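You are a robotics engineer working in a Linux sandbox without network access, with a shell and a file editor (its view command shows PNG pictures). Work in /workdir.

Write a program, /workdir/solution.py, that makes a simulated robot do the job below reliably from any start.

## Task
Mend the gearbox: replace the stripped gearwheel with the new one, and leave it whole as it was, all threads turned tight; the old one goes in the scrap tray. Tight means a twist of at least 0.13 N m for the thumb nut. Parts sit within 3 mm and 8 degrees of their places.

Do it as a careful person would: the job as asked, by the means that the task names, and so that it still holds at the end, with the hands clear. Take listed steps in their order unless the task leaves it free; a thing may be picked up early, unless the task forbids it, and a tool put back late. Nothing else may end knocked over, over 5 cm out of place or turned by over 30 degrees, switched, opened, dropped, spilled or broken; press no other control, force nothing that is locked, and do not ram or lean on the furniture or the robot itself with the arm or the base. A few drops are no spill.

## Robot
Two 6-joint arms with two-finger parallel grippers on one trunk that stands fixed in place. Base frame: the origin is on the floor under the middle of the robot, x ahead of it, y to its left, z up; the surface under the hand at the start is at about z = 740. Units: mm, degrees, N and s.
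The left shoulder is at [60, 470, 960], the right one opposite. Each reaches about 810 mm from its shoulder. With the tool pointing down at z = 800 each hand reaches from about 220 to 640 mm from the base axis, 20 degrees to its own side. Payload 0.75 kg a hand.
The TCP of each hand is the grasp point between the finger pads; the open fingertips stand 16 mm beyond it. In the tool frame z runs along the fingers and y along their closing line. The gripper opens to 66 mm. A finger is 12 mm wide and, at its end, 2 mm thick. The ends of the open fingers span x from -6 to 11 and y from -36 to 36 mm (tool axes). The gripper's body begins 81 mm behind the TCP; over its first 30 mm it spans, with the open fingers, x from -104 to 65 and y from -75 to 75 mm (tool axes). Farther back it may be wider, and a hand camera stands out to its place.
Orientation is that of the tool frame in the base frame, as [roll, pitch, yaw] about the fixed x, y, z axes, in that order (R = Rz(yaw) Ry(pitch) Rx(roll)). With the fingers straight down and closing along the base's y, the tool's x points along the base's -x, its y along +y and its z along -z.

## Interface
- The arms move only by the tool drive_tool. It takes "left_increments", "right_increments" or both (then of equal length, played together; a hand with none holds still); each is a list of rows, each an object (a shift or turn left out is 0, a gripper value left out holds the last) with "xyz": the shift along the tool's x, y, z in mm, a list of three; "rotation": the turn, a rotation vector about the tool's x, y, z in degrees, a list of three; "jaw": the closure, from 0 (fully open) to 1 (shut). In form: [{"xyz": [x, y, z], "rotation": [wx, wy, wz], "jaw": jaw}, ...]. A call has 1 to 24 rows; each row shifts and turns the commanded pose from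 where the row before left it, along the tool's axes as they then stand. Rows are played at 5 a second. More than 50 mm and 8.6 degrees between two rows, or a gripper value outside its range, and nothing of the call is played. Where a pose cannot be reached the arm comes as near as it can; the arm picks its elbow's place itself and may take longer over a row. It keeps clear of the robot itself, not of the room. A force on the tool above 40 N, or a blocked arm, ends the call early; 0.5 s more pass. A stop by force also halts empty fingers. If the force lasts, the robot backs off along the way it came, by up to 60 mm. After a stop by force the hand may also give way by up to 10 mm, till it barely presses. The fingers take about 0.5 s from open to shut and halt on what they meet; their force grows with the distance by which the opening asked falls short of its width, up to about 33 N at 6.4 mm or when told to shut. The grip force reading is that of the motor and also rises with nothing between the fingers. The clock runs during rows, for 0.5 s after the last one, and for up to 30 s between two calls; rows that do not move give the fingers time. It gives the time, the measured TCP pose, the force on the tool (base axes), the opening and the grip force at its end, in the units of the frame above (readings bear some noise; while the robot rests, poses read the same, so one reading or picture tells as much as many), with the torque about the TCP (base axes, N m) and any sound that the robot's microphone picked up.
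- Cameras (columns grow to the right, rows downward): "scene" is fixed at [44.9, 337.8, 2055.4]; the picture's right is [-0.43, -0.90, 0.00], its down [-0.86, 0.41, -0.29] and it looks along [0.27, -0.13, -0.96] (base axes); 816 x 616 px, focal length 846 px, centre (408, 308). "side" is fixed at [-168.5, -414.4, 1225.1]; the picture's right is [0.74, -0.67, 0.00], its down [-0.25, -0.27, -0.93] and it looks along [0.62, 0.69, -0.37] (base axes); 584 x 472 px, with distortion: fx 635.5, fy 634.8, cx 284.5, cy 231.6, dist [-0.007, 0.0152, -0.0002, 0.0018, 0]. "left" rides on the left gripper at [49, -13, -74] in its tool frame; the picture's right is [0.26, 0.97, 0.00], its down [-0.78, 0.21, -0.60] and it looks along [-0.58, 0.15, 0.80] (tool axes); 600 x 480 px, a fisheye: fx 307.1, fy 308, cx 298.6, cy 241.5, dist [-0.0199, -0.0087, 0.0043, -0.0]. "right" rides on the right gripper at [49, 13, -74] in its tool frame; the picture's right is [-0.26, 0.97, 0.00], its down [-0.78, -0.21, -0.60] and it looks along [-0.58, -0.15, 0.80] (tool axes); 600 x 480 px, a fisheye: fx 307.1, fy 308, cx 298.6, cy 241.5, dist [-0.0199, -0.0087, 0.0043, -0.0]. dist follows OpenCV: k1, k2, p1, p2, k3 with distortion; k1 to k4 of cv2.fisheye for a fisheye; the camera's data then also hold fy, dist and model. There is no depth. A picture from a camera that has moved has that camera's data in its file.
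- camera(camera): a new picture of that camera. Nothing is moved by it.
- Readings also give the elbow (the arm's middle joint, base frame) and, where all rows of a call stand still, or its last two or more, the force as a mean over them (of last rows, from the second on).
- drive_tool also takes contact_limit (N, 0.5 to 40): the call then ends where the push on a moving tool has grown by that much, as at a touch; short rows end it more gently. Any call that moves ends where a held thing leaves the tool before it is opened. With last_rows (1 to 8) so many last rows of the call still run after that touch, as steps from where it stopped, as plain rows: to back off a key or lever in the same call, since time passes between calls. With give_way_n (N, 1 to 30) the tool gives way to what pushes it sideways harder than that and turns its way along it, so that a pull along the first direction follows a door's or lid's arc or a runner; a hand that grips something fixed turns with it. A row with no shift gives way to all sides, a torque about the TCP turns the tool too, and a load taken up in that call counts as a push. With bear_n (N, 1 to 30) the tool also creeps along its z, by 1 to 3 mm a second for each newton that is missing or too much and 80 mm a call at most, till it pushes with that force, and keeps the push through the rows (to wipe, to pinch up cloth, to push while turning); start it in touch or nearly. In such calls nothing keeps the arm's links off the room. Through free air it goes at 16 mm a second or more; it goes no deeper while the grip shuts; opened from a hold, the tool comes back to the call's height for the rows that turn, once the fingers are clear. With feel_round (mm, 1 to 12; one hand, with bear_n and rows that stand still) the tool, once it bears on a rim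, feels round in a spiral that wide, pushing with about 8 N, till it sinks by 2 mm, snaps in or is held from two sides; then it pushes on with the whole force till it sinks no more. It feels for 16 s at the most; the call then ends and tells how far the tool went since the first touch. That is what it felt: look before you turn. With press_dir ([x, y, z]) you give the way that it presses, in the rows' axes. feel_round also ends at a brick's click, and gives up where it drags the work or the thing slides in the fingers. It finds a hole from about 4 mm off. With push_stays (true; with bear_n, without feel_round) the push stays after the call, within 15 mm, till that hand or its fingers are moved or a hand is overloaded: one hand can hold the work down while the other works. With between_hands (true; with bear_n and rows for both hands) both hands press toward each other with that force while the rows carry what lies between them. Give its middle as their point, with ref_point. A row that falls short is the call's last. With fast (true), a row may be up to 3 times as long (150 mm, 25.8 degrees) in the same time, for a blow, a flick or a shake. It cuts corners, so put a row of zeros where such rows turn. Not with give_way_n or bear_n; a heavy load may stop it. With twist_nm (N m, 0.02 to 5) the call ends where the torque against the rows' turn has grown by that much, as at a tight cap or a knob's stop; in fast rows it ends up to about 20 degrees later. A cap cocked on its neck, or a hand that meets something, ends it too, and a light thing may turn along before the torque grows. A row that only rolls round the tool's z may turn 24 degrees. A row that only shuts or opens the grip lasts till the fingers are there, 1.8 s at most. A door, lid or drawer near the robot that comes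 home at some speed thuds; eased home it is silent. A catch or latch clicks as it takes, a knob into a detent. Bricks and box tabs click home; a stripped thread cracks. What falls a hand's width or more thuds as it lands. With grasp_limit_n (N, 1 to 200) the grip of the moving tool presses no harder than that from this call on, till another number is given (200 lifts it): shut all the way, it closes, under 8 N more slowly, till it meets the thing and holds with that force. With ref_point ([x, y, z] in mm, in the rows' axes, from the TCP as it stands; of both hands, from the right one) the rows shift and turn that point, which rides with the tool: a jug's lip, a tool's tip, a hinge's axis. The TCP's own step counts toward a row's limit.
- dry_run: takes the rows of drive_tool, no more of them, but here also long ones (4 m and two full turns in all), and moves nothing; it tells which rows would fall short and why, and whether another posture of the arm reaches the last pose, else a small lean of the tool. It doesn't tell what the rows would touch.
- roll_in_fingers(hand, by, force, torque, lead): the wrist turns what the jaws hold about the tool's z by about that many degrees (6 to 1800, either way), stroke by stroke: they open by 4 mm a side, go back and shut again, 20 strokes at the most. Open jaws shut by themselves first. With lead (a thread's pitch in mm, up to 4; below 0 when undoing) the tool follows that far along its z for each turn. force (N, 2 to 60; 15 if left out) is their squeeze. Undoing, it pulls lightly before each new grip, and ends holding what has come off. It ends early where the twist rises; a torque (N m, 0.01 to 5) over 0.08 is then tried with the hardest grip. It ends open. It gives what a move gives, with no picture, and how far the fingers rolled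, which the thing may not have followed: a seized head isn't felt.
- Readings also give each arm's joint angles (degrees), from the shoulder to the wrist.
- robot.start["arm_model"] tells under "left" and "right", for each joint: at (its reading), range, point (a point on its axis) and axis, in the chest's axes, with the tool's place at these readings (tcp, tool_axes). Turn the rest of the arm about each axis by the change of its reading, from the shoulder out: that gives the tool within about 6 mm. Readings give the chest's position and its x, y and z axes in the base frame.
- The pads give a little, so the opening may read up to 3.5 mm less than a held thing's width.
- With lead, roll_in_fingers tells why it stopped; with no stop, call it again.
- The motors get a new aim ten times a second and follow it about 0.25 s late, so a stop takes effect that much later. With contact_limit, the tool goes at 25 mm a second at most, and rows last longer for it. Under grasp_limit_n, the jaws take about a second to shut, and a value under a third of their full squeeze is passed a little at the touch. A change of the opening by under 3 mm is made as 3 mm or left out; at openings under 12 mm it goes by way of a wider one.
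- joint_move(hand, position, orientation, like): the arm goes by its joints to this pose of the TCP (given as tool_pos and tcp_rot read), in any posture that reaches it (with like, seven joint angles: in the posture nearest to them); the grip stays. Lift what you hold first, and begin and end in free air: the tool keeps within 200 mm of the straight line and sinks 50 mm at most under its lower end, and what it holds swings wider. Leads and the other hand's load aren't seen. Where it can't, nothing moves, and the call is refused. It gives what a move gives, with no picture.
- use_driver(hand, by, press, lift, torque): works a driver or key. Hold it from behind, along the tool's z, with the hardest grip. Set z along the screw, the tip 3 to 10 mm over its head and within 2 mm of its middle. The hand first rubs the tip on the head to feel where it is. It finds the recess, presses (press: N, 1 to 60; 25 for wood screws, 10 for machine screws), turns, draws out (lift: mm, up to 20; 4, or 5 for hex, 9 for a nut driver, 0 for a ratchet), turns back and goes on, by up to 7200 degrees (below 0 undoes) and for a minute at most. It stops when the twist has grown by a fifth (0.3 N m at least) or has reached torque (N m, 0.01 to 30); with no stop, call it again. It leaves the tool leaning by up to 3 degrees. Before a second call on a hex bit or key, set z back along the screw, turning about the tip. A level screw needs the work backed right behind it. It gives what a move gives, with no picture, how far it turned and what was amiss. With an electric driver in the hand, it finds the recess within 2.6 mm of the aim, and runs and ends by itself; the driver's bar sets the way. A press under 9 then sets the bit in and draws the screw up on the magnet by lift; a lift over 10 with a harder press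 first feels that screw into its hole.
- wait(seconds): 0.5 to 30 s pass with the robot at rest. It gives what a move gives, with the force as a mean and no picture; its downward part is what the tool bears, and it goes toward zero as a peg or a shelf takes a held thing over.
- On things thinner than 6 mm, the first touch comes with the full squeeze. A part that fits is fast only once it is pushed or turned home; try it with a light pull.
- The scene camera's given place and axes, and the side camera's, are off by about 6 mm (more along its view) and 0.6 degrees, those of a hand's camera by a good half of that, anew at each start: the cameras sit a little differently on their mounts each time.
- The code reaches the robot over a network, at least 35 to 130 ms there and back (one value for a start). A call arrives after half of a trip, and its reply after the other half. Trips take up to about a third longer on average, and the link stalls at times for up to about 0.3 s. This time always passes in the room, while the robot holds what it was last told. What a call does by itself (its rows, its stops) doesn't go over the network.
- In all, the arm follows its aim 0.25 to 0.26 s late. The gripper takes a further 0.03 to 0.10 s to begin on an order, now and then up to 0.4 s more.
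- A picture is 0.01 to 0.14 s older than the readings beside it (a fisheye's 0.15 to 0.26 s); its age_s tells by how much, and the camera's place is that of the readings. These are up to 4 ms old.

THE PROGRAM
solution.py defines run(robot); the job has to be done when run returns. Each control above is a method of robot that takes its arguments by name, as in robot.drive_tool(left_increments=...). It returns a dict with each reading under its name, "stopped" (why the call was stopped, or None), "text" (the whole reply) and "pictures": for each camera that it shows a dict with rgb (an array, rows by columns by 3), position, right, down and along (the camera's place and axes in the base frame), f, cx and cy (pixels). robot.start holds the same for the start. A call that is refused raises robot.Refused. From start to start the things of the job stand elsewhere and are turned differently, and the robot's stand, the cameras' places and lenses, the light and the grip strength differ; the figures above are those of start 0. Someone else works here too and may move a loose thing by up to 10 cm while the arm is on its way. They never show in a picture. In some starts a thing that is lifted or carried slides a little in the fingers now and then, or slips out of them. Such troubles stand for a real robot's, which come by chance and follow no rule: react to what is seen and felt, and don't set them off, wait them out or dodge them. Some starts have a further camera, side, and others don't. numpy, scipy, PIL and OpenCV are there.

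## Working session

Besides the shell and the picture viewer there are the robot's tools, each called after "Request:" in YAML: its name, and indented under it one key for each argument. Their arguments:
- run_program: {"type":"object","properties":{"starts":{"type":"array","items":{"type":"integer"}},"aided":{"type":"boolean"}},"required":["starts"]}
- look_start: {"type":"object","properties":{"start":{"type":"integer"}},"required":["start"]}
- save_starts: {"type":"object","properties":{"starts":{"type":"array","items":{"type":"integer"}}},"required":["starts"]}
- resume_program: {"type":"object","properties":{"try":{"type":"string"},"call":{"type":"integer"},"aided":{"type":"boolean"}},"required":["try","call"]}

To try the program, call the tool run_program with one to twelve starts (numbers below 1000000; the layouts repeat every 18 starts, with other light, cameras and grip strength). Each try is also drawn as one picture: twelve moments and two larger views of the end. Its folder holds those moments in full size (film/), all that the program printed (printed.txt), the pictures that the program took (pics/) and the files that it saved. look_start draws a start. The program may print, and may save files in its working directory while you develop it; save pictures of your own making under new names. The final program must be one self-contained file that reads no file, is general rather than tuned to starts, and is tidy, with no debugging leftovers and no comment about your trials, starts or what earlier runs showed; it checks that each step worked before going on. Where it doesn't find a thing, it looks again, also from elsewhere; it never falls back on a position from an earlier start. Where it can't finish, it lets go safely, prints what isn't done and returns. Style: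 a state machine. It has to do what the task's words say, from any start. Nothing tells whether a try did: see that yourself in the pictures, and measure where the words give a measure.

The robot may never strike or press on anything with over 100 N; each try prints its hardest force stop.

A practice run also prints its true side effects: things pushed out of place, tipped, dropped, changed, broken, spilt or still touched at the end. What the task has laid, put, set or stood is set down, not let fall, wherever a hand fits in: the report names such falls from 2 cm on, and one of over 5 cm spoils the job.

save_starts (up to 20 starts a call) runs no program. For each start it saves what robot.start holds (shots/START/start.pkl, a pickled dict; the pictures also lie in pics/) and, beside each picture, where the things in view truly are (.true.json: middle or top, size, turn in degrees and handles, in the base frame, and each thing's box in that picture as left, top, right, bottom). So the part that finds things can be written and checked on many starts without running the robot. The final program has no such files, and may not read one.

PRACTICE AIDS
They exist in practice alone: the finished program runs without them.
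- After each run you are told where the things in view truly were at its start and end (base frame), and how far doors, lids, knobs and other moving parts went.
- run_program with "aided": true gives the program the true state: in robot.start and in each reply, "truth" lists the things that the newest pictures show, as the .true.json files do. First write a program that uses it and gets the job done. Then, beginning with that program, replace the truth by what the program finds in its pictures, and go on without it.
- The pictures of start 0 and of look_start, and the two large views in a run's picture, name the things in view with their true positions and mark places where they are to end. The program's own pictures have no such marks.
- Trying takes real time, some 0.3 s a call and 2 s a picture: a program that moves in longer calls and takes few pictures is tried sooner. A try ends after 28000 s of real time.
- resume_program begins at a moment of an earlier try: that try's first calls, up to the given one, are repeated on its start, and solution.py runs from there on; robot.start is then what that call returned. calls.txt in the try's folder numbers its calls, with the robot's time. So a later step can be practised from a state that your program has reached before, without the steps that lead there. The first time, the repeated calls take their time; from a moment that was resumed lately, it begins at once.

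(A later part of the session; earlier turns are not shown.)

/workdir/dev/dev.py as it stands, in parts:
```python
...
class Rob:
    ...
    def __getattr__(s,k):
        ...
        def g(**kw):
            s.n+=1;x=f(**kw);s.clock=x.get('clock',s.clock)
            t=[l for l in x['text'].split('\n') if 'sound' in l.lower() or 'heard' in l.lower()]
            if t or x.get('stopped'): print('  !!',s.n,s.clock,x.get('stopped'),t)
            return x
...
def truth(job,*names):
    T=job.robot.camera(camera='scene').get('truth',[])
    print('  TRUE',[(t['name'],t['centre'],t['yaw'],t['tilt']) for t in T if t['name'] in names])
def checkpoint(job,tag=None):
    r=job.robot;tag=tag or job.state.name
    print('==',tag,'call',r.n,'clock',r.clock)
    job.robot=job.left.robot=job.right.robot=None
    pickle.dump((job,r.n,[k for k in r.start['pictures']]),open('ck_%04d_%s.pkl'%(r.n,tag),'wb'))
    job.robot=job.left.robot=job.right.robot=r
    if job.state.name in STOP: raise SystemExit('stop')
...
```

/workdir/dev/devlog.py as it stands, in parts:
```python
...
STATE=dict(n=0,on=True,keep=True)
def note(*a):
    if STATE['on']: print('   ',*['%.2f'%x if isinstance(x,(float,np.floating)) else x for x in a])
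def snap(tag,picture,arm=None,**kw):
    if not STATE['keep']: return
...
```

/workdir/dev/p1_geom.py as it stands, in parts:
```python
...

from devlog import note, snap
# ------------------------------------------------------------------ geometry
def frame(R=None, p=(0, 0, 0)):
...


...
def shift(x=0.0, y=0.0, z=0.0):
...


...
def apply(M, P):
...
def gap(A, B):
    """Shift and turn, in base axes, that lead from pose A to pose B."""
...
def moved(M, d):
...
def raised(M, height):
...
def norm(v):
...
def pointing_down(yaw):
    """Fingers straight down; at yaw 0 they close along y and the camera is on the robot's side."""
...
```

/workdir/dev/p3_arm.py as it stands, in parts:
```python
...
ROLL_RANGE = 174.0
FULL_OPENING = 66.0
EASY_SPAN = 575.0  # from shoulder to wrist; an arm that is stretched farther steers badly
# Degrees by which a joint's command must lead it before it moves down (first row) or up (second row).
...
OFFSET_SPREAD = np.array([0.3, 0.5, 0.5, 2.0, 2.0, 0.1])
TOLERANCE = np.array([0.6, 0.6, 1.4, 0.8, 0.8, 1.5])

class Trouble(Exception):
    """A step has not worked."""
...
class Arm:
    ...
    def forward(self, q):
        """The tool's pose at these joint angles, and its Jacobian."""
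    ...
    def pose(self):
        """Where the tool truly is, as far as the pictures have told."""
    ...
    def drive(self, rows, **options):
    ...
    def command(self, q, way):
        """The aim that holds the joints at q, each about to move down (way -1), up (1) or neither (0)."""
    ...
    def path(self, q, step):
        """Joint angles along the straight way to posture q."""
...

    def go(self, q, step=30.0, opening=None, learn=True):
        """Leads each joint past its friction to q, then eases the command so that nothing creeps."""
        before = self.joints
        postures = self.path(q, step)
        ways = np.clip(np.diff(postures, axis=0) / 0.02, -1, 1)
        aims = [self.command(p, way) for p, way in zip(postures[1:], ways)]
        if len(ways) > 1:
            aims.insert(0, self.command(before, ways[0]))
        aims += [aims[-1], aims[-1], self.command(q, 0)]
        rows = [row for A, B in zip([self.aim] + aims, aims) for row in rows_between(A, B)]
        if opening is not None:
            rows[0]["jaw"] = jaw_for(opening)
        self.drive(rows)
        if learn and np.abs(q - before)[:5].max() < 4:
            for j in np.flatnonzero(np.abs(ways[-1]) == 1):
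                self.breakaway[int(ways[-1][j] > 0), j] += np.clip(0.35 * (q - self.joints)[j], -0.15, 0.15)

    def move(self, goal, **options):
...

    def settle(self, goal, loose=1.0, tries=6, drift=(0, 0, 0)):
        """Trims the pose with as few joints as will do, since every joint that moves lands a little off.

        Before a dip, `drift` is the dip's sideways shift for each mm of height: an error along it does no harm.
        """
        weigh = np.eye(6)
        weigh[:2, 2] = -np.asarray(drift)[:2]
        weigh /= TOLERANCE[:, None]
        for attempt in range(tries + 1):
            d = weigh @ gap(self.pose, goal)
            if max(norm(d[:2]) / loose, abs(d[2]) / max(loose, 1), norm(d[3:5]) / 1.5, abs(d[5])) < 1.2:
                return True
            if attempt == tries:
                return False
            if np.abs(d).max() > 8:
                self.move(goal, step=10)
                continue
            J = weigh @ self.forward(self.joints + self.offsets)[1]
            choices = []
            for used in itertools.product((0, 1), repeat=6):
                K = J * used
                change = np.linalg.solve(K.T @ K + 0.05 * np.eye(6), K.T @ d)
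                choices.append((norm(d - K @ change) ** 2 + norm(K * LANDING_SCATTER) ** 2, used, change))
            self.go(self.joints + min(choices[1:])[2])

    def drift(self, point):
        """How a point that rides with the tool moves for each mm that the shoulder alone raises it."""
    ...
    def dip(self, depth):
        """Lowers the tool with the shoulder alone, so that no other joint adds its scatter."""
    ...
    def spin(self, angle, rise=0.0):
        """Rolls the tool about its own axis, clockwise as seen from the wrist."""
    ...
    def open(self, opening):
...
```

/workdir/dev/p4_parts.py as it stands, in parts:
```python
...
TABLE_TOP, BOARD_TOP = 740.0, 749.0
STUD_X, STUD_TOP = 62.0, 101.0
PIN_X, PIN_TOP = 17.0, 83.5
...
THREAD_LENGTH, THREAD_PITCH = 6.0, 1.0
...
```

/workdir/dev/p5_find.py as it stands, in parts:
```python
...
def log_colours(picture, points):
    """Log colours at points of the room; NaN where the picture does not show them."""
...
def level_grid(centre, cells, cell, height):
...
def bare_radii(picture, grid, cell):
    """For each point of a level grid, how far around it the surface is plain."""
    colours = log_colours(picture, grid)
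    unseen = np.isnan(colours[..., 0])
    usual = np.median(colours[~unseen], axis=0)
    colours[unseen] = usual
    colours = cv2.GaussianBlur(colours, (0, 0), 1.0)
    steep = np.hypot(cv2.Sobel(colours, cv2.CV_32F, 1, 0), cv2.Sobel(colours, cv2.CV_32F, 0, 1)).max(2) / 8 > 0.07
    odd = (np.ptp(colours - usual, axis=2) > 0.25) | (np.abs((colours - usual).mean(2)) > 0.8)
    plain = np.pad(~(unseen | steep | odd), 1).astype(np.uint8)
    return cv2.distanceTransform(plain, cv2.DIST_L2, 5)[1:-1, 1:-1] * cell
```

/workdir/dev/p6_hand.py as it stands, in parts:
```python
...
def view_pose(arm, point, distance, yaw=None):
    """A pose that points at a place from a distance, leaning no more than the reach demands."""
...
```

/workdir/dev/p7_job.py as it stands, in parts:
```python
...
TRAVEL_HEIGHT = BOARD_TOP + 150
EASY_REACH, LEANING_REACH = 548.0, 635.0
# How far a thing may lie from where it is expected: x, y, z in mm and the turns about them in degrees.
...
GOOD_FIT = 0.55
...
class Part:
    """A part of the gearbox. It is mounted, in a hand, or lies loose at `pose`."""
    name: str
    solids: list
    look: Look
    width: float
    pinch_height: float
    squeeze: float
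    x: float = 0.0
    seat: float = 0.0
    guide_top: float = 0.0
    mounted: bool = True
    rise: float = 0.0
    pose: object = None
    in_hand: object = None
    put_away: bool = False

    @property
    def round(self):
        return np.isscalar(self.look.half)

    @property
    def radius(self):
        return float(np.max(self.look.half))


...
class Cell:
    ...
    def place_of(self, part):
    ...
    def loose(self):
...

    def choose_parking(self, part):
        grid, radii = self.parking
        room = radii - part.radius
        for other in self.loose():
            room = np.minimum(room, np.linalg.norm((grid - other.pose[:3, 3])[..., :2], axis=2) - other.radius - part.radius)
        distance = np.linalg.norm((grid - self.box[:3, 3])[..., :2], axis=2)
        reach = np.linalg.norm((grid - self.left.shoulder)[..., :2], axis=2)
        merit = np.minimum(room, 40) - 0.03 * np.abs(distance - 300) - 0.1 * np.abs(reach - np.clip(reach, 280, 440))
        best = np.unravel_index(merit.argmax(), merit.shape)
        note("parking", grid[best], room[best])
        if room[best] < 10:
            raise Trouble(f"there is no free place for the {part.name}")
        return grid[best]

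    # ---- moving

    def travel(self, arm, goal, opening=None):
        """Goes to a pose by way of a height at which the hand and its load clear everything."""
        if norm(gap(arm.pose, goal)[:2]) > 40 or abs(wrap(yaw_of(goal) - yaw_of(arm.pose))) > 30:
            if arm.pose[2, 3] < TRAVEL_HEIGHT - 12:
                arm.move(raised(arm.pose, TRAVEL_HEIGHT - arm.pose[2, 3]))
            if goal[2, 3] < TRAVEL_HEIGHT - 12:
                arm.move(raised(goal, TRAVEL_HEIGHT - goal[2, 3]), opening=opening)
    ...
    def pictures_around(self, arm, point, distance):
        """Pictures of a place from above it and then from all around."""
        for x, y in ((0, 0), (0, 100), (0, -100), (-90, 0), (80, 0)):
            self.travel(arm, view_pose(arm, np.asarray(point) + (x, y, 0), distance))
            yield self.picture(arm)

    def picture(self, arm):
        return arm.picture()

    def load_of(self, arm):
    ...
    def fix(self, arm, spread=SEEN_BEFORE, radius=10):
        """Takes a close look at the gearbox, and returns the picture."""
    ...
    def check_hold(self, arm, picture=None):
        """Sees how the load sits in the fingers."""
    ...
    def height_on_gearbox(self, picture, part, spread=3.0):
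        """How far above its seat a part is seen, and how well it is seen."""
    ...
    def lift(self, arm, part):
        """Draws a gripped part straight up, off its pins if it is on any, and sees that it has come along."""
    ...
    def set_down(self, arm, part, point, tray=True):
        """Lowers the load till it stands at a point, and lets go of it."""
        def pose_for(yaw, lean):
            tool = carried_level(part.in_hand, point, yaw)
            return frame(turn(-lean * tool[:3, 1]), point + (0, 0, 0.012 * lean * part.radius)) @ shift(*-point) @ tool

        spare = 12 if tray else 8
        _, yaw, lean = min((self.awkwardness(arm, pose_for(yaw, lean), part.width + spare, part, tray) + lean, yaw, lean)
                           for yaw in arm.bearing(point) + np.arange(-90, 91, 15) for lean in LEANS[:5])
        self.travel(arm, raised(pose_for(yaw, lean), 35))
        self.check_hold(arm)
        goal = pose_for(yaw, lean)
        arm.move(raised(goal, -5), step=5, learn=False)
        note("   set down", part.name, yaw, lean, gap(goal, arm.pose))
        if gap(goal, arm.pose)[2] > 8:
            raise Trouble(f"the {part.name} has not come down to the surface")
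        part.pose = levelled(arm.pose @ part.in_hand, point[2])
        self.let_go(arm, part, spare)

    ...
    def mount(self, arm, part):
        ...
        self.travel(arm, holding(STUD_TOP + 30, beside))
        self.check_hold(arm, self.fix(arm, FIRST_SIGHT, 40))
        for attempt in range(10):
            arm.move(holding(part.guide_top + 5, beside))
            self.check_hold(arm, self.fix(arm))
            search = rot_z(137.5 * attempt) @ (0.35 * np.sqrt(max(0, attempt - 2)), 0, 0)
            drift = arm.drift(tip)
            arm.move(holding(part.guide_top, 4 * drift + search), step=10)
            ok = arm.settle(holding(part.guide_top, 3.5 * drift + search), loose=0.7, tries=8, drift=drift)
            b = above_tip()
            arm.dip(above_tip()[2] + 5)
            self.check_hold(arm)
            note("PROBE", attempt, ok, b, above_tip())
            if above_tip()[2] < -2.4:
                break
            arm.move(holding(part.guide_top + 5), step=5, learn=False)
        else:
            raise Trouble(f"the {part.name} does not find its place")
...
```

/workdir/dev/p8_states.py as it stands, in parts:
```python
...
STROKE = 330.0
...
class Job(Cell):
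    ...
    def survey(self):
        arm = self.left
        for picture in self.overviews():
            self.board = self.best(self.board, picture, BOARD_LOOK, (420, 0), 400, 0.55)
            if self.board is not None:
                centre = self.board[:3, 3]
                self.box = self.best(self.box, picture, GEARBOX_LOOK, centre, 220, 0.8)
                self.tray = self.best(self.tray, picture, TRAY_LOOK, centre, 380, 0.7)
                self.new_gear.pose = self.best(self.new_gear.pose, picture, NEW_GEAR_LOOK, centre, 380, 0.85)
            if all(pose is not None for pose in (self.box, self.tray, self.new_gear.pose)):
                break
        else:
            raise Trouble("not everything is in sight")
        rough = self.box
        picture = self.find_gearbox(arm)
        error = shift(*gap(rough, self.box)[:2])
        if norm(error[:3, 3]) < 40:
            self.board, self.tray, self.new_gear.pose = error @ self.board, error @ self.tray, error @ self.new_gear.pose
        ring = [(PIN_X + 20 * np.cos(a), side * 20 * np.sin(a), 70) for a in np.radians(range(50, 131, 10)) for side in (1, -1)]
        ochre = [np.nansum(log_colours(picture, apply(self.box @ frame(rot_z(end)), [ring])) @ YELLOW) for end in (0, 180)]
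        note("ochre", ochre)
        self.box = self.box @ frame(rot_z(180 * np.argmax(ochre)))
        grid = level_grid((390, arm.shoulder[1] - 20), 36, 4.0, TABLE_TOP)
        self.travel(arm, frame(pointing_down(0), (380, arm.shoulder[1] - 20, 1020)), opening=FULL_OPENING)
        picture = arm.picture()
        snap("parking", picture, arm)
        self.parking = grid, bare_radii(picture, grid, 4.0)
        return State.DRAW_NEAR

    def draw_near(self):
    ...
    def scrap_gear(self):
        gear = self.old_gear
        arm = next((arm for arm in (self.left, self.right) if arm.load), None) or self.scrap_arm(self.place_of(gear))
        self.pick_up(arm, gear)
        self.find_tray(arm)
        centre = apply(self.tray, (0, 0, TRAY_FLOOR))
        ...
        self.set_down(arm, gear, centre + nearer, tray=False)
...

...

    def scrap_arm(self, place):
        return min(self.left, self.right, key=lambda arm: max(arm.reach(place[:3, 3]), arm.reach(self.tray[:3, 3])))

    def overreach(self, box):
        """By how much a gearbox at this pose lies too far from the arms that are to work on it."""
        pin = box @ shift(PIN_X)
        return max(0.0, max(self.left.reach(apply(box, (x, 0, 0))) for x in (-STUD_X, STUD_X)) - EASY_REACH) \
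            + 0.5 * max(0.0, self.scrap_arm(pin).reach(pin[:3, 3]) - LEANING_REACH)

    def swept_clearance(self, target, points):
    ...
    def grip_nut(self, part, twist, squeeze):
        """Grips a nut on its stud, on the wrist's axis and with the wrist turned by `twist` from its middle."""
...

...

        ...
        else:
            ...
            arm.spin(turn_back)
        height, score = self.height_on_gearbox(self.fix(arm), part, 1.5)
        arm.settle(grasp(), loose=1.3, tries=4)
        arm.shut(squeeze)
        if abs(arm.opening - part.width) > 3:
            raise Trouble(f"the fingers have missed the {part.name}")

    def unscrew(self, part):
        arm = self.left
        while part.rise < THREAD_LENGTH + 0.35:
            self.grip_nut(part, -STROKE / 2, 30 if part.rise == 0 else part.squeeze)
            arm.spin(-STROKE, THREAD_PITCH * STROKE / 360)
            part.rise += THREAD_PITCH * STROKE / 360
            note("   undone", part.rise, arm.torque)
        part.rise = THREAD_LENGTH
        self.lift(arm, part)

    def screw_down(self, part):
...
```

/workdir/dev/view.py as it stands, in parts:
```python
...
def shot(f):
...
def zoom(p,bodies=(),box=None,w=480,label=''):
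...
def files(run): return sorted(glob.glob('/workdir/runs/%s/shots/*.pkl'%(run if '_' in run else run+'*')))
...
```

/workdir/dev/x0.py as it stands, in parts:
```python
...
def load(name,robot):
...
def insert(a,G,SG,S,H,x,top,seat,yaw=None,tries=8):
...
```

Request:
run_program:
  starts: [0,6,10,17]
  aided: true

```text
start 0: the program ran to its end; ended at 298 s after 153 calls; force stops 0; side effects: gb bridge is still touched; picture: runs/021_start0/film.png
truly, at the start (base frame, mm): gearbox bed middle [357.0, 122.0, 799.0], turned -65.0 degrees; idler gear middle [350.0, 137.0, 809.0], turned -65.0 degrees; gearwheel middle [414.0, 327.0, 757.0], turned 135.0 degrees; bearing bar middle [357.0, 122.0, 831.0], turned -65.0 degrees; thumb nut middle [330.0, 178.0, 843.0], turned -65.0 degrees; thumb nut middle [383.0, 66.0, 843.0], turned -65.0 degrees; stripped gearwheel middle [364.0, 106.0, 817.0], turned -65.0 degrees; scrap top [445.0, -42.0, 753.0], turned 149.0 degrees; scrap tray middle [445.0, -42.0, 760.0], turned 149.0 degrees; gearbox work board middle [388.0, 107.0, 744.0], turned -81.0 degrees; blue club t-shirt middle [514.0, -415.0, 775.0], its own corners (two of the hem, then the upper outer ends) [[539.0, -474.0, 741.0], [491.0, -424.0, 741.0], [525.0, -309.0, 741.0], [553.0, -390.0, 741.0]], the middle of its top edge [536.0, -399.0, 817.0], 17% lying open
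truly, at the end (base frame, mm): gearbox bed middle [350.0, 121.0, 799.0], turned -69.0 degrees; idler gear middle [344.0, 137.0, 809.0], turned -69.0 degrees; gearwheel middle [414.0, 327.0, 757.0], turned 135.0 degrees; bearing bar middle [348.0, 122.0, 881.0], turned -69.0 degrees; thumb nut middle [394.0, 422.0, 747.0], turned -108.0 degrees; thumb nut middle [478.0, 418.0, 747.0], turned -113.0 degrees; stripped gearwheel middle [356.0, 105.0, 817.0], turned -69.0 degrees; scrap top [445.0, -42.0, 753.0], turned 149.0 degrees; gearbox work board middle [388.0, 107.0, 744.0], turned -81.0 degrees; scrap tray middle [445.0, -42.0, 760.0], turned 149.0 degrees; blue club t-shirt middle [514.0, -415.0, 775.0], its own corners (two of the hem, then the upper outer ends) [[539.0, -474.0, 741.0], [491.0, -424.0, 741.0], [525.0, -309.0, 741.0], [553.0, -390.0, 741.0]], the middle of its top edge [536.0, -399.0, 817.0], 17% lying open; gearbox leaflet middle [704.0, 207.0, 873.0], turned -97.0 degrees
eld 0.87 chg [-0.39  0.05  0.37  0.31 -0.58 -0.  ] at [-2.14  0.2  20.09] 25.20
       set down left thumb nut -67.88 0 [ 3.32 -0.63 -2.09 -0.31 -0.52 -0.24]
       find box 0.82
          fix [-0.4  -0.44 -0.65] box [ 3.94 -1.51 -0.29] tool [ -2.5   -4.61 187.73]
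       score 0.80
          fix [ 0.2  -0.12  0.62] box [-2.44 -0.72 -0.05] tool [ 58.7   -0.54 133.37]
       score 0.80
          fix [ 0.64 -0.04  0.06] box [-0.95 -0.09  0.13] tool [ 63.05  -0.11 106.73]
       height right thumb nut 0.05 0.75
       undone 0.92 -0.03
       score 0.80
          fix [ 0.05 -0.08  0.01] box [-0.56 -0.02 -0.49] tool [ 62.09  -0.06 106.83]
       height right thumb nut 0.85 0.78
       undone 1.83 -0.07
       score 0.79
          fix [-0.05  0.02  0.06] box [-0.39  0.05 -0.11] tool [ 61.88  -0.1  108.07]
       height right thumb nut 1.84 0.75
       undone 2.75 -0.09
       score 0.79
          fix [-0.09  0.04 -0.08] box [-0.32 -0.3  -0.37] tool [ 61.09   0.81 109.23]
       height right thumb nut 2.72 0.74
       undone 3.67 -0.03
       score 0.77
          fix [-0.05  0.02  0.03] box [-1.07 -0.66 -1.14] tool [ 60.6    1.33 109.28]
       height right thumb nut 3.65 0.72
       undone 4.58 -0.02
       score 0.80
          fix [ 0.07  0.04 -0.02] box [-0.93  0.16 -0.67] tool [ 61.61   1.05 111.  ]
       height right thumb nut 4.46 0.81
       undone 5.50 0.01
       score 0.78
          fix [0.1  0.02 0.  ] box [-1.06 -0.34 -0.88] tool [ 60.96   0.18 110.36]
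       height right thumb nut 5.53 0.72
       undone 6.42 -0.06
       held 0.73 chg [ 0.4   1.69 -1.22  2.1  -0.53 -0.02] at [ 1.1  -0.76 17.87] 25.20
    parking [458.  422.1 740. ] 40.58
       held 0.87 chg [-0.75  0.65  1.43 -1.32  0.21  0.  ] at [ 0.35 -0.11 19.3 ] 25.20
       set down right thumb nut -81.88 0 [ 8.12 -2.09 -1.38  0.11 -0.49 -0.2 ]
== REMOVE_BAR call 140 clock 277.7
       find box 0.82
          fix [-0.48 -0.14 -0.7 ] box [ 1.99 -1.51 -1.34] tool [ -1.6   -2.48 188.56]
       grasp cost 7.14
       score 0.79
          fix [1.46 0.28 0.16] box [-1.15  2.28 -0.17] tool [  4.21   0.25 150.63]
       score 0.76
          fix [-1.05  0.21  0.12] box [-0.11 -0.6  -0.26] tool [  1.66   0.38 110.82]
       grasp bearing bar -68.97 0 [-0.62  0.7   0.33  0.52  0.23 -0.4 ]
       held 0.83 chg [ 0.19 -0.7  -0.63  0.05  0.84 -0.1 ] at [ 0.39 -0.02 16.73] 21.00
    parking [454.  514.1 740. ] 8.85
While taking the bearing bar off: there is no free place for the bearing bar.
EXIT dev stop

start 6: the program ran to its end; ended at 358 s after 189 calls; force stops 0; side effects: gb bridge is still touched; picture: runs/021_start6/film.png
truly, at the start (base frame, mm): gearbox bed middle [466.0, 35.0, 799.0], turned -96.0 degrees; idler gear middle [467.0, 52.0, 809.0], turned -96.0 degrees; gearwheel middle [356.0, 112.0, 757.0], turned -20.0 degrees; bearing bar middle [466.0, 35.0, 831.0], turned -96.0 degrees; thumb nut middle [472.0, 97.0, 843.0], turned -96.0 degrees; thumb nut middle [459.0, -26.0, 843.0], turned -96.0 degrees; stripped gearwheel middle [464.0, 18.0, 817.0], turned -96.0 degrees; scrap top [442.0, -119.0, 753.0], turned -114.0 degrees; scrap tray middle [442.0, -119.0, 760.0], turned -114.0 degrees; gearbox work board middle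 [426.0, 32.0, 744.0], turned -98.0 degrees
truly, at the end (base frame, mm): gearbox bed middle [403.0, 82.0, 799.0], turned -127.0 degrees; idler gear middle [413.0, 96.0, 809.0], turned -127.0 degrees; gearwheel middle [444.0, 371.0, 748.0], turned 33.0 degrees; bearing bar middle [403.0, 83.0, 878.0], turned -127.0 degrees; thumb nut middle [354.0, 375.0, 747.0], turned -129.0 degrees; thumb nut middle [404.0, 432.0, 747.0], turned -94.0 degrees; stripped gearwheel middle [393.0, 69.0, 817.0], turned -127.0 degrees; scrap top [442.0, -118.0, 753.0], turned -114.0 degrees; gearbox work board middle [426.0, 33.0, 744.0], turned -98.0 degrees; scrap tray middle [442.0, -118.0, 760.0], turned -114.0 degrees; blue club t-shirt middle [564.0, -465.0, 775.0], its own corners (two of the hem, then the upper outer ends) [[588.0, -525.0, 741.0], [541.0, -474.0, 741.0], [575.0, -359.0, 741.0], [603.0, -440.0, 741.0]], the middle of its top edge [586.0, -449.0, 817.0], 17% lying open; gearbox leaflet middle [781.0, 115.0, 873.0], turned -99.0 degrees
       held 0.87 chg [-0.19  0.21  0.18 -0.61  0.09  0.01] at [ 0.68  0.12 20.37] 25.50
       set down left thumb nut -18.32 0 [ 4.49  0.22 -2.04 -0.09 -0.39 -0.45]
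       find box 0.87
          fix [ 0.42 -0.29 -0.05] box [ 1.6  -1.31  1.33] tool [  2.62  -1.04 190.24]
       score 0.77
          fix [0.54 0.12 0.16] box [ 0.8  -0.67 -0.2 ] tool [ 62.01  -4.3  129.08]
       score 0.78
          fix [-0.48 -0.27 -0.1 ] box [ 0.24 -0.47  0.07] tool [ 62.61  -1.65 103.1 ]
       height right thumb nut 0.09 0.75
       undone 0.92 -0.02
       score 0.77
          fix [-0.27  0.22 -0.15] box [-1.17  0.22 -1.61] tool [ 61.3    1.88 108.63]
       height right thumb nut 0.93 0.74
       undone 1.83 0.01
       score 0.76
          fix [ 0.05 -0.04 -0.02] box [-1.55  0.24 -1.  ] tool [ 61.94   1.2  110.49]
       height right thumb nut 1.81 0.75
       undone 2.75 -0.03
       score 0.76
          fix [0.19 0.   0.06] box [-1.06  0.47 -0.85] tool [ 61.87   0.47 109.39]
       height right thumb nut 2.75 0.75
       undone 3.67 -0.06
       score 0.76
          fix [-0.07  0.03 -0.06] box [0.47 0.17 0.05] tool [ 61.63   0.66 110.51]
       height right thumb nut 3.61 0.76
       undone 4.58 -0.02
       score 0.77
          fix [ 0.06 -0.06  0.06] box [-0.46 -0.14 -0.09] tool [ 61.87   1.38 111.27]
       height right thumb nut 4.53 0.78
       undone 5.50 -0.06
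       score 0.78
          fix [-0.05  0.07  0.03] box [-0.5   0.59 -0.43] tool [ 62.02  -0.19 111.92]
       height right thumb nut 5.44 0.76
       undone 6.42 0.01
       held 0.75 chg [-0.13  0.37 -1.57  0.31 -0.11 -0.01] at [ 1.06 -0.49 18.13] 25.30
    parking [394. 430. 740.] 40.09
       held 0.86 chg [-0.61  0.41  3.12 -0.78 -0.39  0.01] at [ 0.44 -0.09 21.25] 25.30
       set down right thumb nut -6.83 0 [10.34  0.57 -0.04  0.   -0.67 -0.46]
== REMOVE_BAR call 175 clock 334.7
       find box 0.84
          fix [-0.06  0.03  0.04] box [-2.34  1.59 -0.91] tool [  2.27   1.41 192.84]
       grasp cost 9.02
       score 0.81
          fix [-0.04 -0.15  0.16] box [-1.27 -0.83 -0.01] tool [  0.64  -0.99 148.2 ]
       score 0.82
          fix [ 0.11  0.14 -0.2 ] box [ 0.69  0.41 -0.01] tool [  1.44  -0.37 109.5 ]
       grasp bearing bar -129.29 0 [-0.04  0.19  0.09  0.69  0.1  -0.42]
       held 0.83 chg [ 0.47  0.23 -0.54  0.4   0.41 -0.01] at [ 1.36 -0.02 16.46] 21.10
    parking [478. 446. 740.] -13.00
While taking the bearing bar off: there is no free place for the bearing bar.
EXIT dev stop

start 10: the program ran to its end; ended at 93 s after 56 calls; force stops 0; side effects: none; picture: runs/021_start10/film.png
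truly, at the start (base frame, mm): gearbox bed middle [412.0, 80.0, 799.0], turned -68.0 degrees; idler gear middle [406.0, 96.0, 809.0], turned -68.0 degrees; gearwheel middle [543.0, 60.0, 757.0], turned -173.0 degrees; bearing bar middle [412.0, 80.0, 831.0], turned -68.0 degrees; thumb nut middle [389.0, 138.0, 843.0], turned -68.0 degrees; thumb nut middle [435.0, 23.0, 843.0], turned -68.0 degrees; stripped gearwheel middle [419.0, 65.0, 817.0], turned -68.0 degrees; scrap top [448.0, -94.0, 753.0], turned 33.0 degrees; scrap tray middle [448.0, -94.0, 760.0], turned 33.0 degrees; gearbox work board middle [431.0, 47.0, 744.0], turned -95.0 degrees; blue club t-shirt middle [514.0, -415.0, 775.0], its own corners (two of the hem, then the upper outer ends) [[538.0, -475.0, 741.0], [491.0, -424.0, 741.0], [525.0, -309.0, 741.0], [553.0, -390.0, 741.0]], the middle of its top edge [536.0, -399.0, 817.0], 17% lying open; gearbox leaflet middle [765.0, 44.0, 873.0], turned -86.0 degrees
truly, at the end (base frame, mm): gearbox bed middle [407.0, 133.0, 799.0], turned -69.0 degrees; idler gear middle [401.0, 149.0, 809.0], turned -69.0 degrees; gearwheel middle [374.0, 374.0, 748.0], turned -120.0 degrees; bearing bar middle [407.0, 133.0, 831.0], turned -69.0 degrees; thumb nut middle [385.0, 191.0, 843.0], turned -69.0 degrees; thumb nut middle [429.0, 75.0, 843.0], turned -69.0 degrees; stripped gearwheel middle [413.0, 117.0, 817.0], turned -69.0 degrees; scrap top [448.0, -94.0, 753.0], turned 33.0 degrees; gearbox work board middle [431.0, 47.0, 744.0], turned -95.0 degrees; scrap tray middle [448.0, -94.0, 760.0], turned 33.0 degrees; blue club t-shirt middle [514.0, -415.0, 775.0], its own corners (two of the hem, then the upper outer ends) [[538.0, -475.0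, 741.0], [491.0, -424.0, 741.0], [525.0, -309.0, 741.0], [553.0, -390.0, 741.0]], the middle of its top edge [536.0, -399.0, 817.0], 17% lying open; gearbox leaflet middle [765.0, 44.0, 873.0], turned -86.0 degrees
== GET_READY call 0 clock 0
    mount left 1.00 [-3.66  1.85  2.02 -0.29 -0.3   0.22]
    mount right 0.95 [-1.46  0.34  0.3   0.03 -0.15  0.02]
== SURVEY call 16 clock 18.2
       survey (230, 120) [(0.83, array([432.,  60.]))]
       survey (49, 11) [(0.88, array([410.,  92.]))]
       survey (50, 50) [(0.93, array([447., -81.]))]
       survey 24.50 [(0.95, array([542.,  72.]))]
       find box 0.82
          fix [ 1.48 -1.47 -0.26] box [  5.3  -15.19  -0.58] tool [ 11.09   1.63 192.68]
    ochre [np.float64(0.34786710143089294), np.float64(9.811143457889557)]
== DRAW_NEAR call 21 clock 28.4
    work place [ 0. 60.  0.]
       spot new gearwheel 0.80 [-1.92 -0.2   2.49 -0.44 -0.28  0.  ]
       grasp cost 31.47
       closer 0.75 [ 0.09  0.2  -1.72 -0.03  0.06  0.01]
       closer 0.63 [ 0.7  -0.95 -0.98 -0.37  0.29  0.01]
       grasp new gearwheel -70.43 24 [-0.41  0.26  0.62  0.04  0.03 -0.05]
       held 0.65 chg [ 0.36 -0.03 -1.   -0.2   0.61  0.09] at [ 4.27  0.07 18.76] 48.90
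    parking [374.  374.1 740. ] 47.50
       held 0.69 chg [ 0.22  0.02 -0.3  -0.03  0.3   0.01] at [ 4.49  0.08 18.46] 48.90
       set down new gearwheel -17.00 0 [ 4.62 -1.87  1.01 -0.11 -0.88 -0.27]
       find box 0.84
          fix [0.33 0.28 0.14] box [-0.66  1.19 -0.03] tool [  1.    -1.23 190.1 ]
       score 0.81
          fix [ 0.17 -0.05 -0.  ] box [-0.3   0.17  0.03] tool [  2.13  -0.35 150.5 ]
       score 0.75
          fix [ 0.09 -0.08  0.4 ] box [-1.74 -0.53  0.1 ] tool [  1.31  -0.26 112.96]
       grasp bearing bar -67.99 0 [ 0.55 -0.79  1.04 -0.2  -0.05  0.03]
       slid [-2.53  2.49  1.15  0.87  0.78 -0.22]
       slid [-7.64 -6.67  0.36  0.28  0.82 -0.98]
       find box 0.84
          fix [ 0.29  0.02 -0.48] box [ 2.26  0.37 -0.23] tool [  0.82  -0.44 188.22]
While drawing the gearbox within reach: the gearbox is still out of reach.
EXIT dev stop

start 17: the program ran to its end; ended at 294 s after 144 calls; force stops 0; side effects: gb bridge is still touched; picture: runs/021_start17/film.png
truly, at the start (base frame, mm): gearbox bed middle [326.0, 200.0, 799.0], turned -86.0 degrees; idler gear middle [325.0, 217.0, 809.0], turned -86.0 degrees; gearwheel middle [436.0, 254.0, 757.0], turned -82.0 degrees; bearing bar middle [326.0, 200.0, 831.0], turned -86.0 degrees; thumb nut middle [322.0, 262.0, 843.0], turned -86.0 degrees; thumb nut middle [330.0, 138.0, 843.0], turned -86.0 degrees; stripped gearwheel middle [327.0, 183.0, 817.0], turned -86.0 degrees; scrap top [457.0, -46.0, 753.0], turned -12.0 degrees; gearbox work board middle [395.0, 67.0, 744.0], turned -88.0 degrees; scrap tray middle [457.0, -46.0, 760.0], turned -12.0 degrees; gearbox leaflet middle [684.0, 144.0, 873.0], turned -101.0 degrees
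truly, at the end (base frame, mm): gearbox bed middle [326.0, 200.0, 799.0], turned -87.0 degrees; idler gear middle [325.0, 216.0, 809.0], turned -87.0 degrees; gearwheel middle [437.0, 254.0, 757.0], turned -82.0 degrees; bearing bar middle [326.0, 200.0, 882.0], turned -87.0 degrees; thumb nut middle [478.0, 458.0, 747.0], turned -162.0 degrees; thumb nut middle [409.0, 463.0, 747.0], turned -61.0 degrees; stripped gearwheel middle [327.0, 182.0, 817.0], turned -87.0 degrees; scrap top [457.0, -46.0, 753.0], turned -12.0 degrees; gearbox work board middle [395.0, 66.0, 744.0], turned -88.0 degrees; blue club t-shirt middle [464.0, -465.0, 775.0], its own corners (two of the hem, then the upper outer ends) [[488.0, -525.0, 741.0], [441.0, -474.0, 741.0], [475.0, -359.0, 741.0], [503.0, -440.0, 741.0]], the middle of its top edge [486.0, -449.0, 817.0], 17% lying open; scrap tray middle [457.0, -46.0, 760.0], turned -12.0 degrees; gearbox leaflet middle [684.0, 144.0, 873.0], turned -101.0 degrees
       held 0.88 chg [-0.45  0.    0.61 -0.12 -0.57 -0.  ] at [-0.41  0.03 21.44] 25.10
       set down left thumb nut -91.09 0 [ 2.4  -1.17 -1.43 -0.03 -0.16 -0.42]
       find box 0.86
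          fix [ 0.41 -0.07  0.2 ] box [3.68 0.47 0.15] tool [ -0.02  -5.91 191.38]
       score 0.77
          fix [-0.77 -0.3  -0.05] box [ 1.42 -1.53  0.22] tool [ 60.79  -1.95 131.14]
       score 0.73
          fix [ 0.48  0.04 -0.12] box [ 0.32  0.3  -0.17] tool [ 62.32  -0.24 107.38]
       height right thumb nut -0.05 0.70
       undone 0.92 -0.04
       score 0.75
          fix [0.16 0.04 0.08] box [-0.68  0.07 -0.48] tool [ 62.33   0.38 108.93]
       height right thumb nut 0.83 0.82
       undone 1.83 -0.08
       score 0.76
          fix [ 0.05 -0.04  0.09] box [-0.73 -0.12  0.01] tool [ 62.47   0.97 109.99]
       height right thumb nut 1.79 0.82
       undone 2.75 -0.03
       score 0.76
          fix [-0.2  -0.07 -0.12] box [ 0.55 -0.17 -0.07] tool [ 62.03   0.15 109.64]
       height right thumb nut 2.71 0.82
       undone 3.67 -0.05
       score 0.76
          fix [0.03 0.05 0.04] box [ 0.14 -0.13 -0.01] tool [ 62.92  -0.03 110.89]
       height right thumb nut 3.54 0.81
       undone 4.58 -0.08
       score 0.76
          fix [-0.23  0.03  0.03] box [-0.26  0.17 -0.06] tool [ 62.7    0.   111.96]
       height right thumb nut 4.39 0.84
       undone 5.50 -0.07
       score 0.76
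          fix [ 0.07  0.04 -0.02] box [ 0.21 -0.11 -0.09] tool [ 62.74   0.15 112.74]
       height right thumb nut 5.36 0.82
       undone 6.42 -0.03
       held 0.79 chg [-0.14  0.21  0.14 -0.46  0.55  0.  ] at [-0.64  0.13 20.38] 25.60
    parking [410.  466.1 740. ] 40.59
       held 0.86 chg [-0.29  0.01  0.16  0.25 -0.48  0.  ] at [-0.93  0.14 20.54] 25.60
       set down right thumb nut -0.65 0 [ 6.72 -0.73 -0.77 -0.   -0.4  -0.52]
== REMOVE_BAR call 132 clock 273.7
       find box 0.85
          fix [0.31 0.05 0.01] box [-1.23  0.53 -0.08] tool [ -0.88   1.85 192.1 ]
       grasp cost 7.94
       score 0.84
          fix [-0.38 -0.26  0.06] box [-0.73 -2.31  0.07] tool [  0.51   1.8  149.64]
       score 0.75
          fix [0.2  0.29 0.32] box [-1.68  1.55 -0.07] tool [  0.4    1.46 115.06]
       grasp bearing bar -88.92 0 [ 0.75 -0.45 -0.02  0.07  0.13 -0.68]
       held 0.85 chg [ 0.16  0.04 -1.24  0.75  0.98 -0.27] at [ 1.79 -0.3  15.74] 21.30
    parking [374.  382.1 740. ] 7.00
While taking the bearing bar off: there is no free place for the bearing bar.
EXIT dev stop
```

```bash
cd /workdir/dev; cat > t16.py <<'E'
from view import *
ims=[]
for s in (0,6,17):
    f=[f for f in files('021_start%d'%s) if 'parking' in f][0];p,d=shot(f)
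    ims.append(zoom(p,w=400))
    grid=level_grid((390,450),50,4.0,740);c=log_colours(p,grid);r=bare_radii(p,grid,4.0)
    im=np.nan_to_num(np.exp(c)*255).clip(0,255).astype(np.uint8);im[r==0,0]=255
    ims.append(cv2.resize(im[::-1,::-1],(320,320),interpolation=cv2.INTER_NEAREST))
    job=pickle.load(open(sorted(glob.glob('/workdir/runs/021_start%d/ck*'%s))[-1],'rb'))[0];print(job.left.breakaway,job.left.offsets)
cv2.imwrite('/tmp/a.png',np.vstack([np.hstack(ims[i:i+2]) for i in (0,2,4)])[...,::-1])
E
python t16.py
```

```text
[[-0.19 -1.89 -0.79 -0.16 -0.21  0.66]
 [ 0.11 -0.12 -0.42  0.21  0.24  0.71]] [ 0.    0.1   0.14 -1.1   3.15  0.  ]
[[-0.2  -1.68 -1.24 -0.07  0.03  0.25]
 [ 0.11 -0.02 -0.59  0.21  0.26  0.64]] [ 0.   -0.07 -0.04  0.47  0.03  0.  ]
[[-0.08 -1.87 -0.78 -0.08 -0.11  0.07]
 [ 0.11 -0.16 -0.3   0.01  0.12  0.53]] [ 0.    0.08  0.02 -1.09 -2.14 -0.  ]
```

View /tmp/a.png

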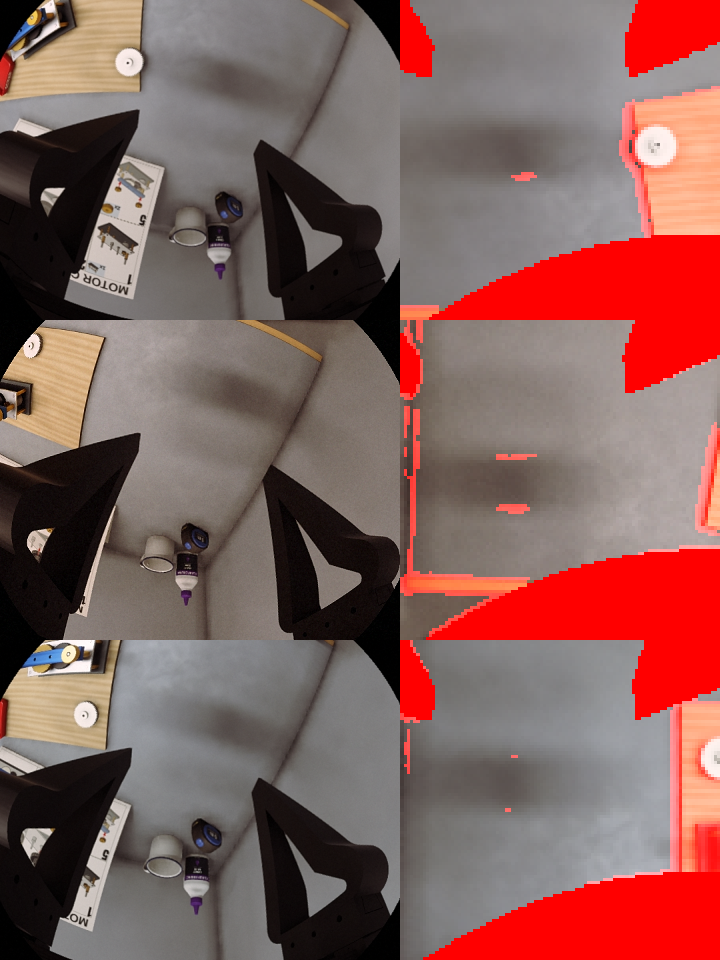

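```bash
cd /workdir/dev; cat > ed.py <<'E'
def sub(f,*pairs):
    s=open('/workdir/dev/'+f).read()
    for a,b in zip(pairs[::2],pairs[1::2]):
        assert s.count(a)==1,(f,s.count(a),a)
        s=s.replace(a,b)
    open('/workdir/dev/'+f,'w').write(s)
def between(f,a,b,new):
    s=open('/workdir/dev/'+f).read();assert s.count(a)==1,(a,s.count(a));i=s.index(a);j=s.index(b,i+1) if b else len(s)
    open('/workdir/dev/'+f,'w').write(s[:i]+new+s[j:])
E
python - <<'E'
from ed import *
sub('devlog.py',"    if STATE['on']: print('   ',*['%.2f'%x if isinstance(x,(float,np.floating)) else x for x in a])","    if STATE['on']:\n        with open('log.txt','a') as f: print(*['%.2f'%x if isinstance(x,(float,np.floating)) else x for x in a],file=f)")
sub('dev.py',"print('==',tag,'call',r.n,'clock',r.clock)","note('==',tag,'call',r.n,'clock',r.clock)","print('  !!',s.n,s.clock,x.get('stopped'),t)","note('  !!',s.n,s.clock,x.get('stopped'),t);print('!!',s.n,x.get('stopped'),t)","print('  TRUE'","note('  TRUE'")
sub('p5_find.py','''    steep = np.hypot(cv2.Sobel(colours, cv2.CV_32F, 1, 0), cv2.Sobel(colours, cv2.CV_32F, 0, 1)).max(2) / 8 > 0.07
''','''    steep = np.abs(colours - cv2.GaussianBlur(colours, (0, 0), 1.5)).max(2) > 0.06
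''','> 0.8)','> 1.0)')
sub('p3_arm.py','''        aims += [aims[-1], aims[-1], self.command(q, 0)]
''','''        if 0.02 < abs(q[5] - before[5]) < ROLL_RUN_UP:
            aims.insert(0, self.command(before - ROLL_RUN_UP * np.sign(q - before) * (0, 0, 0, 0, 0, 1), 0))
        aims += [aims[-1], aims[-1], self.command(q, 0)]
''','''FULL_OPENING = 66.0
''','''ROLL_RUN_UP = 1.5  # the roll sticks too hard for smaller steps, so it backs off first
FULL_OPENING = 66.0
''','''np.flatnonzero(np.abs(ways[-1]) == 1)''','''np.flatnonzero(np.abs(ways[-1][:5]) == 1)''',
'''        self.drive(rows)
        if learn''','''        self.drive(rows)
        record(self, before, q, ways, step, learn)  # dev
        if learn''',
'''    def settle(self, goal, loose=1.0, tries=6, drift=(0, 0, 0)):''','''    def settle(self, goal, loose=1.0, tries=6, drift=(0, 0, 0), yaw=3.0):''',
'''        weigh /= TOLERANCE[:, None]
''','''        weigh /= np.append(TOLERANCE, yaw)[:, None]
''','TOLERANCE = np.array([0.6, 0.6, 1.4, 0.8, 0.8, 1.5])','TOLERANCE = np.array([0.6, 0.6, 1.4, 0.8, 0.8])')
sub('p3_arm.py','''        if 0.02 < abs(q[5] - before[5]) < ROLL_RUN_UP:''','''        if run_up and 0.02 < abs(q[5] - before[5]) < ROLL_RUN_UP:''','opening=None, learn=True):','opening=None, learn=True, run_up=False):','self.go(self.joints + min(choices[1:])[2])','self.go(self.joints + min(choices[1:])[2], run_up=True)')
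sub('p1_geom.py','import note, snap','import note, snap, record')
open('devlog.py','a').write('''def record(arm,before,q,ways,step,learn):
    with open('moves.pkl','ab') as f: pickle.dump(dict(side=arm.side,before=before,q=q,after=arm.joints,way=ways[-1],n=len(ways),step=step,learn=learn,edge=arm.breakaway.copy(),load=arm.load and arm.load.name,reach=arm.reach(arm.read[:3,3]),err=(arm.read-arm.forward(q)[0])[:3,3]),f)
''')
between('p7_job.py','    def choose_parking','    # ---- moving','''    def choose_parking(self, part):
        """Reserves a free place on the table for a part."""
        grid, radii = self.parking
        room = radii - part.radius
        for other in self.parts:
            lying = other.pose[:3, 3] if other in self.loose() else None
            for point in (other.parking, lying):
                if other is not part and point is not None:
                    room = np.minimum(room, np.linalg.norm((grid - point)[..., :2], axis=2) - other.radius - part.radius)
        distance = np.linalg.norm((grid - self.box[:3, 3])[..., :2], axis=2)
        reach = np.linalg.norm((grid - self.left.shoulder)[..., :2], axis=2)
        merit = np.minimum(room, 32) - 0.03 * np.abs(distance - 260) - 0.1 * np.abs(reach - np.clip(reach, 280, 480))
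        best = np.unravel_index(np.where(grid[..., 1] < SIDE_LIMIT, merit, -np.inf).argmax(), merit.shape)
        note("parking", part.name, grid[best], room[best])
        if room[best] < 10:
            raise Trouble(f"there is no free place for the {part.name}")
        part.parking = grid[best]
        return part.parking

''')
sub('p7_job.py','''    in_hand: object = None
''','''    in_hand: object = None
    parking: object = None
''','''EASY_REACH, LEANING''','''SIDE_LIMIT = 505.0  # the hands go no farther to the side than about their own shoulders
EASY_REACH, LEANING''','''            self.travel(arm, view_pose(arm, np.asarray(point) + (x, y, 0), distance))
            yield self.picture(arm)

    def picture(self, arm):
        return arm.picture()
''','''            aim = np.asarray(point) + (x, y, 0)
            aim[1] = np.clip(aim[1], -SIDE_LIMIT, SIDE_LIMIT)
            self.travel(arm, view_pose(arm, aim, distance))
            yield arm.picture()
''','''        self.travel(arm, raised(pose_for(yaw, lean), 35))
        self.check_hold(arm)
        goal = pose_for(yaw, lean)
        arm.move(raised(goal, -5), step=5, learn=False)
''','''        self.travel(arm, raised(pose_for(yaw, lean), 35))
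        self.check_hold(arm)
        goal = pose_for(yaw, lean)
        arm.move(raised(goal, 9), step=10)
        arm.settle(moved(goal, np.r_[8 * arm.drift(point), 0, 0, 0]), loose=4, tries=2)
        arm.dip(5 - gap(arm.pose, goal)[2])
''','''drift=drift)
''','''drift=drift, yaw=3 if part.round else 0.3)
''')
sub('p8_states.py','''        grid = level_grid((390, arm.shoulder[1] - 20), 36, 4.0, TABLE_TOP)
        self.travel(arm, frame(pointing_down(0), (380, arm.shoulder[1] - 20, 1020)), opening=FULL_OPENING)
''','''        grid = level_grid((400, arm.shoulder[1] - 30), 44, 4.0, TABLE_TOP)
        self.travel(arm, frame(pointing_down(0), (350, arm.shoulder[1] - 20, 1040)), opening=FULL_OPENING)
''','''        self.parking = grid, bare_radii(picture, grid, 4.0)
''','''        self.parking = grid, bare_radii(picture, grid, 4.0)
        self.choose_parking(self.bar)
''','''        pin = box @ shift(PIN_X)
        return max(0.0, max(self.left.reach(apply(box, (x, 0, 0))) for x in (-STUD_X, STUD_X)) - EASY_REACH) \\
            + 0.5 * max(0.0, self.scrap_arm(pin).reach(pin[:3, 3]) - LEANING_REACH)
''','''        studs = max(self.left.reach(apply(box, (x, 0, 0))) for x in (-STUD_X, STUD_X))
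        pin = self.scrap_arm().reach(apply(box, (PIN_X, 0, 0)))
        return max(0.0, studs - EASY_REACH) + 0.5 * max(0.0, pin - LEANING_REACH)
''','''    def scrap_arm(self, place):
        return min(self.left, self.right, key=lambda arm: max(arm.reach(place[:3, 3]), arm.reach(self.tray[:3, 3])))
''','''    def scrap_arm(self):
        """The left arm does all the work, except that the right one serves a tray which is beyond its reach."""
        left, right = (arm.reach(self.tray[:3, 3]) for arm in (self.left, self.right))
        return self.left if left < max(right, LEANING_REACH + 25) else self.right
''','self.scrap_arm(self.place_of(gear))','self.scrap_arm()',
'''        height, score = self.height_on_gearbox(self.fix(arm), part, 1.5)
''','''        height, score = self.height_on_gearbox(self.fix(arm), part, 1.5)
        if score < GOOD_FIT - 0.1:
            raise Trouble(f"the {part.name} is not on its stud")
        part.rise = max(0.0, height)
''','''        while part.rise < THREAD_LENGTH + 0.35:
            self.grip_nut(part, -STROKE / 2, 30 if part.rise == 0 else part.squeeze)
            arm.spin(-STROKE, THREAD_PITCH * STROKE / 360)
            part.rise += THREAD_PITCH * STROKE / 360
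            note("   undone", part.rise, arm.torque)
        part.rise = THREAD_LENGTH
        self.lift(arm, part)
''','''        for _ in range(12):
            self.grip_nut(part, -STROKE / 2, 30 if part.rise < 0.5 else part.squeeze)
            arm.spin(-STROKE, STROKE_RISE)
            free = part.rise + STROKE_RISE > THREAD_LENGTH + 0.25
            part.rise = min(THREAD_LENGTH, part.rise + STROKE_RISE)
            note("   undone", part.rise, arm.torque)
            if free:
                return self.lift(arm, part)
        raise Trouble(f"the {part.name} does not come off")
''','''TIGHT = ''','''STROKE_RISE = THREAD_PITCH * STROKE / 360
TIGHT = ''')
E
python -c "import dev"; python t16.py >/dev/null; python - <<'E'
import sys;sys.path.insert(0,'/workdir/dev')
from view import *
import devlog;devlog.STATE['on']=False
for s in (0,6,17):
    p,d=shot([f for f in files('021_start%d'%s) if 'parking' in f][0]);job=pickle.load(open(sorted(glob.glob('/workdir/runs/021_start%d/ck*'%s))[2],'rb'))[0]
    g=level_grid((400,440),44,4.,740);job.parking=g,bare_radii(p,g,4.)
    print([job.choose_parking(x)[:2] for x in [job.bar,job.new_gear]+job.nuts])
E
```

```text
[array([376., 472.]), array([500., 424.]), array([492., 496.]), array([540., 476.])]
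[array([400., 380.]), array([520., 432.]), array([480., 300.]), array([464., 480.])]
[array([396., 456.]), array([520., 416.]), array([512., 488.]), array([452., 352.])]
```

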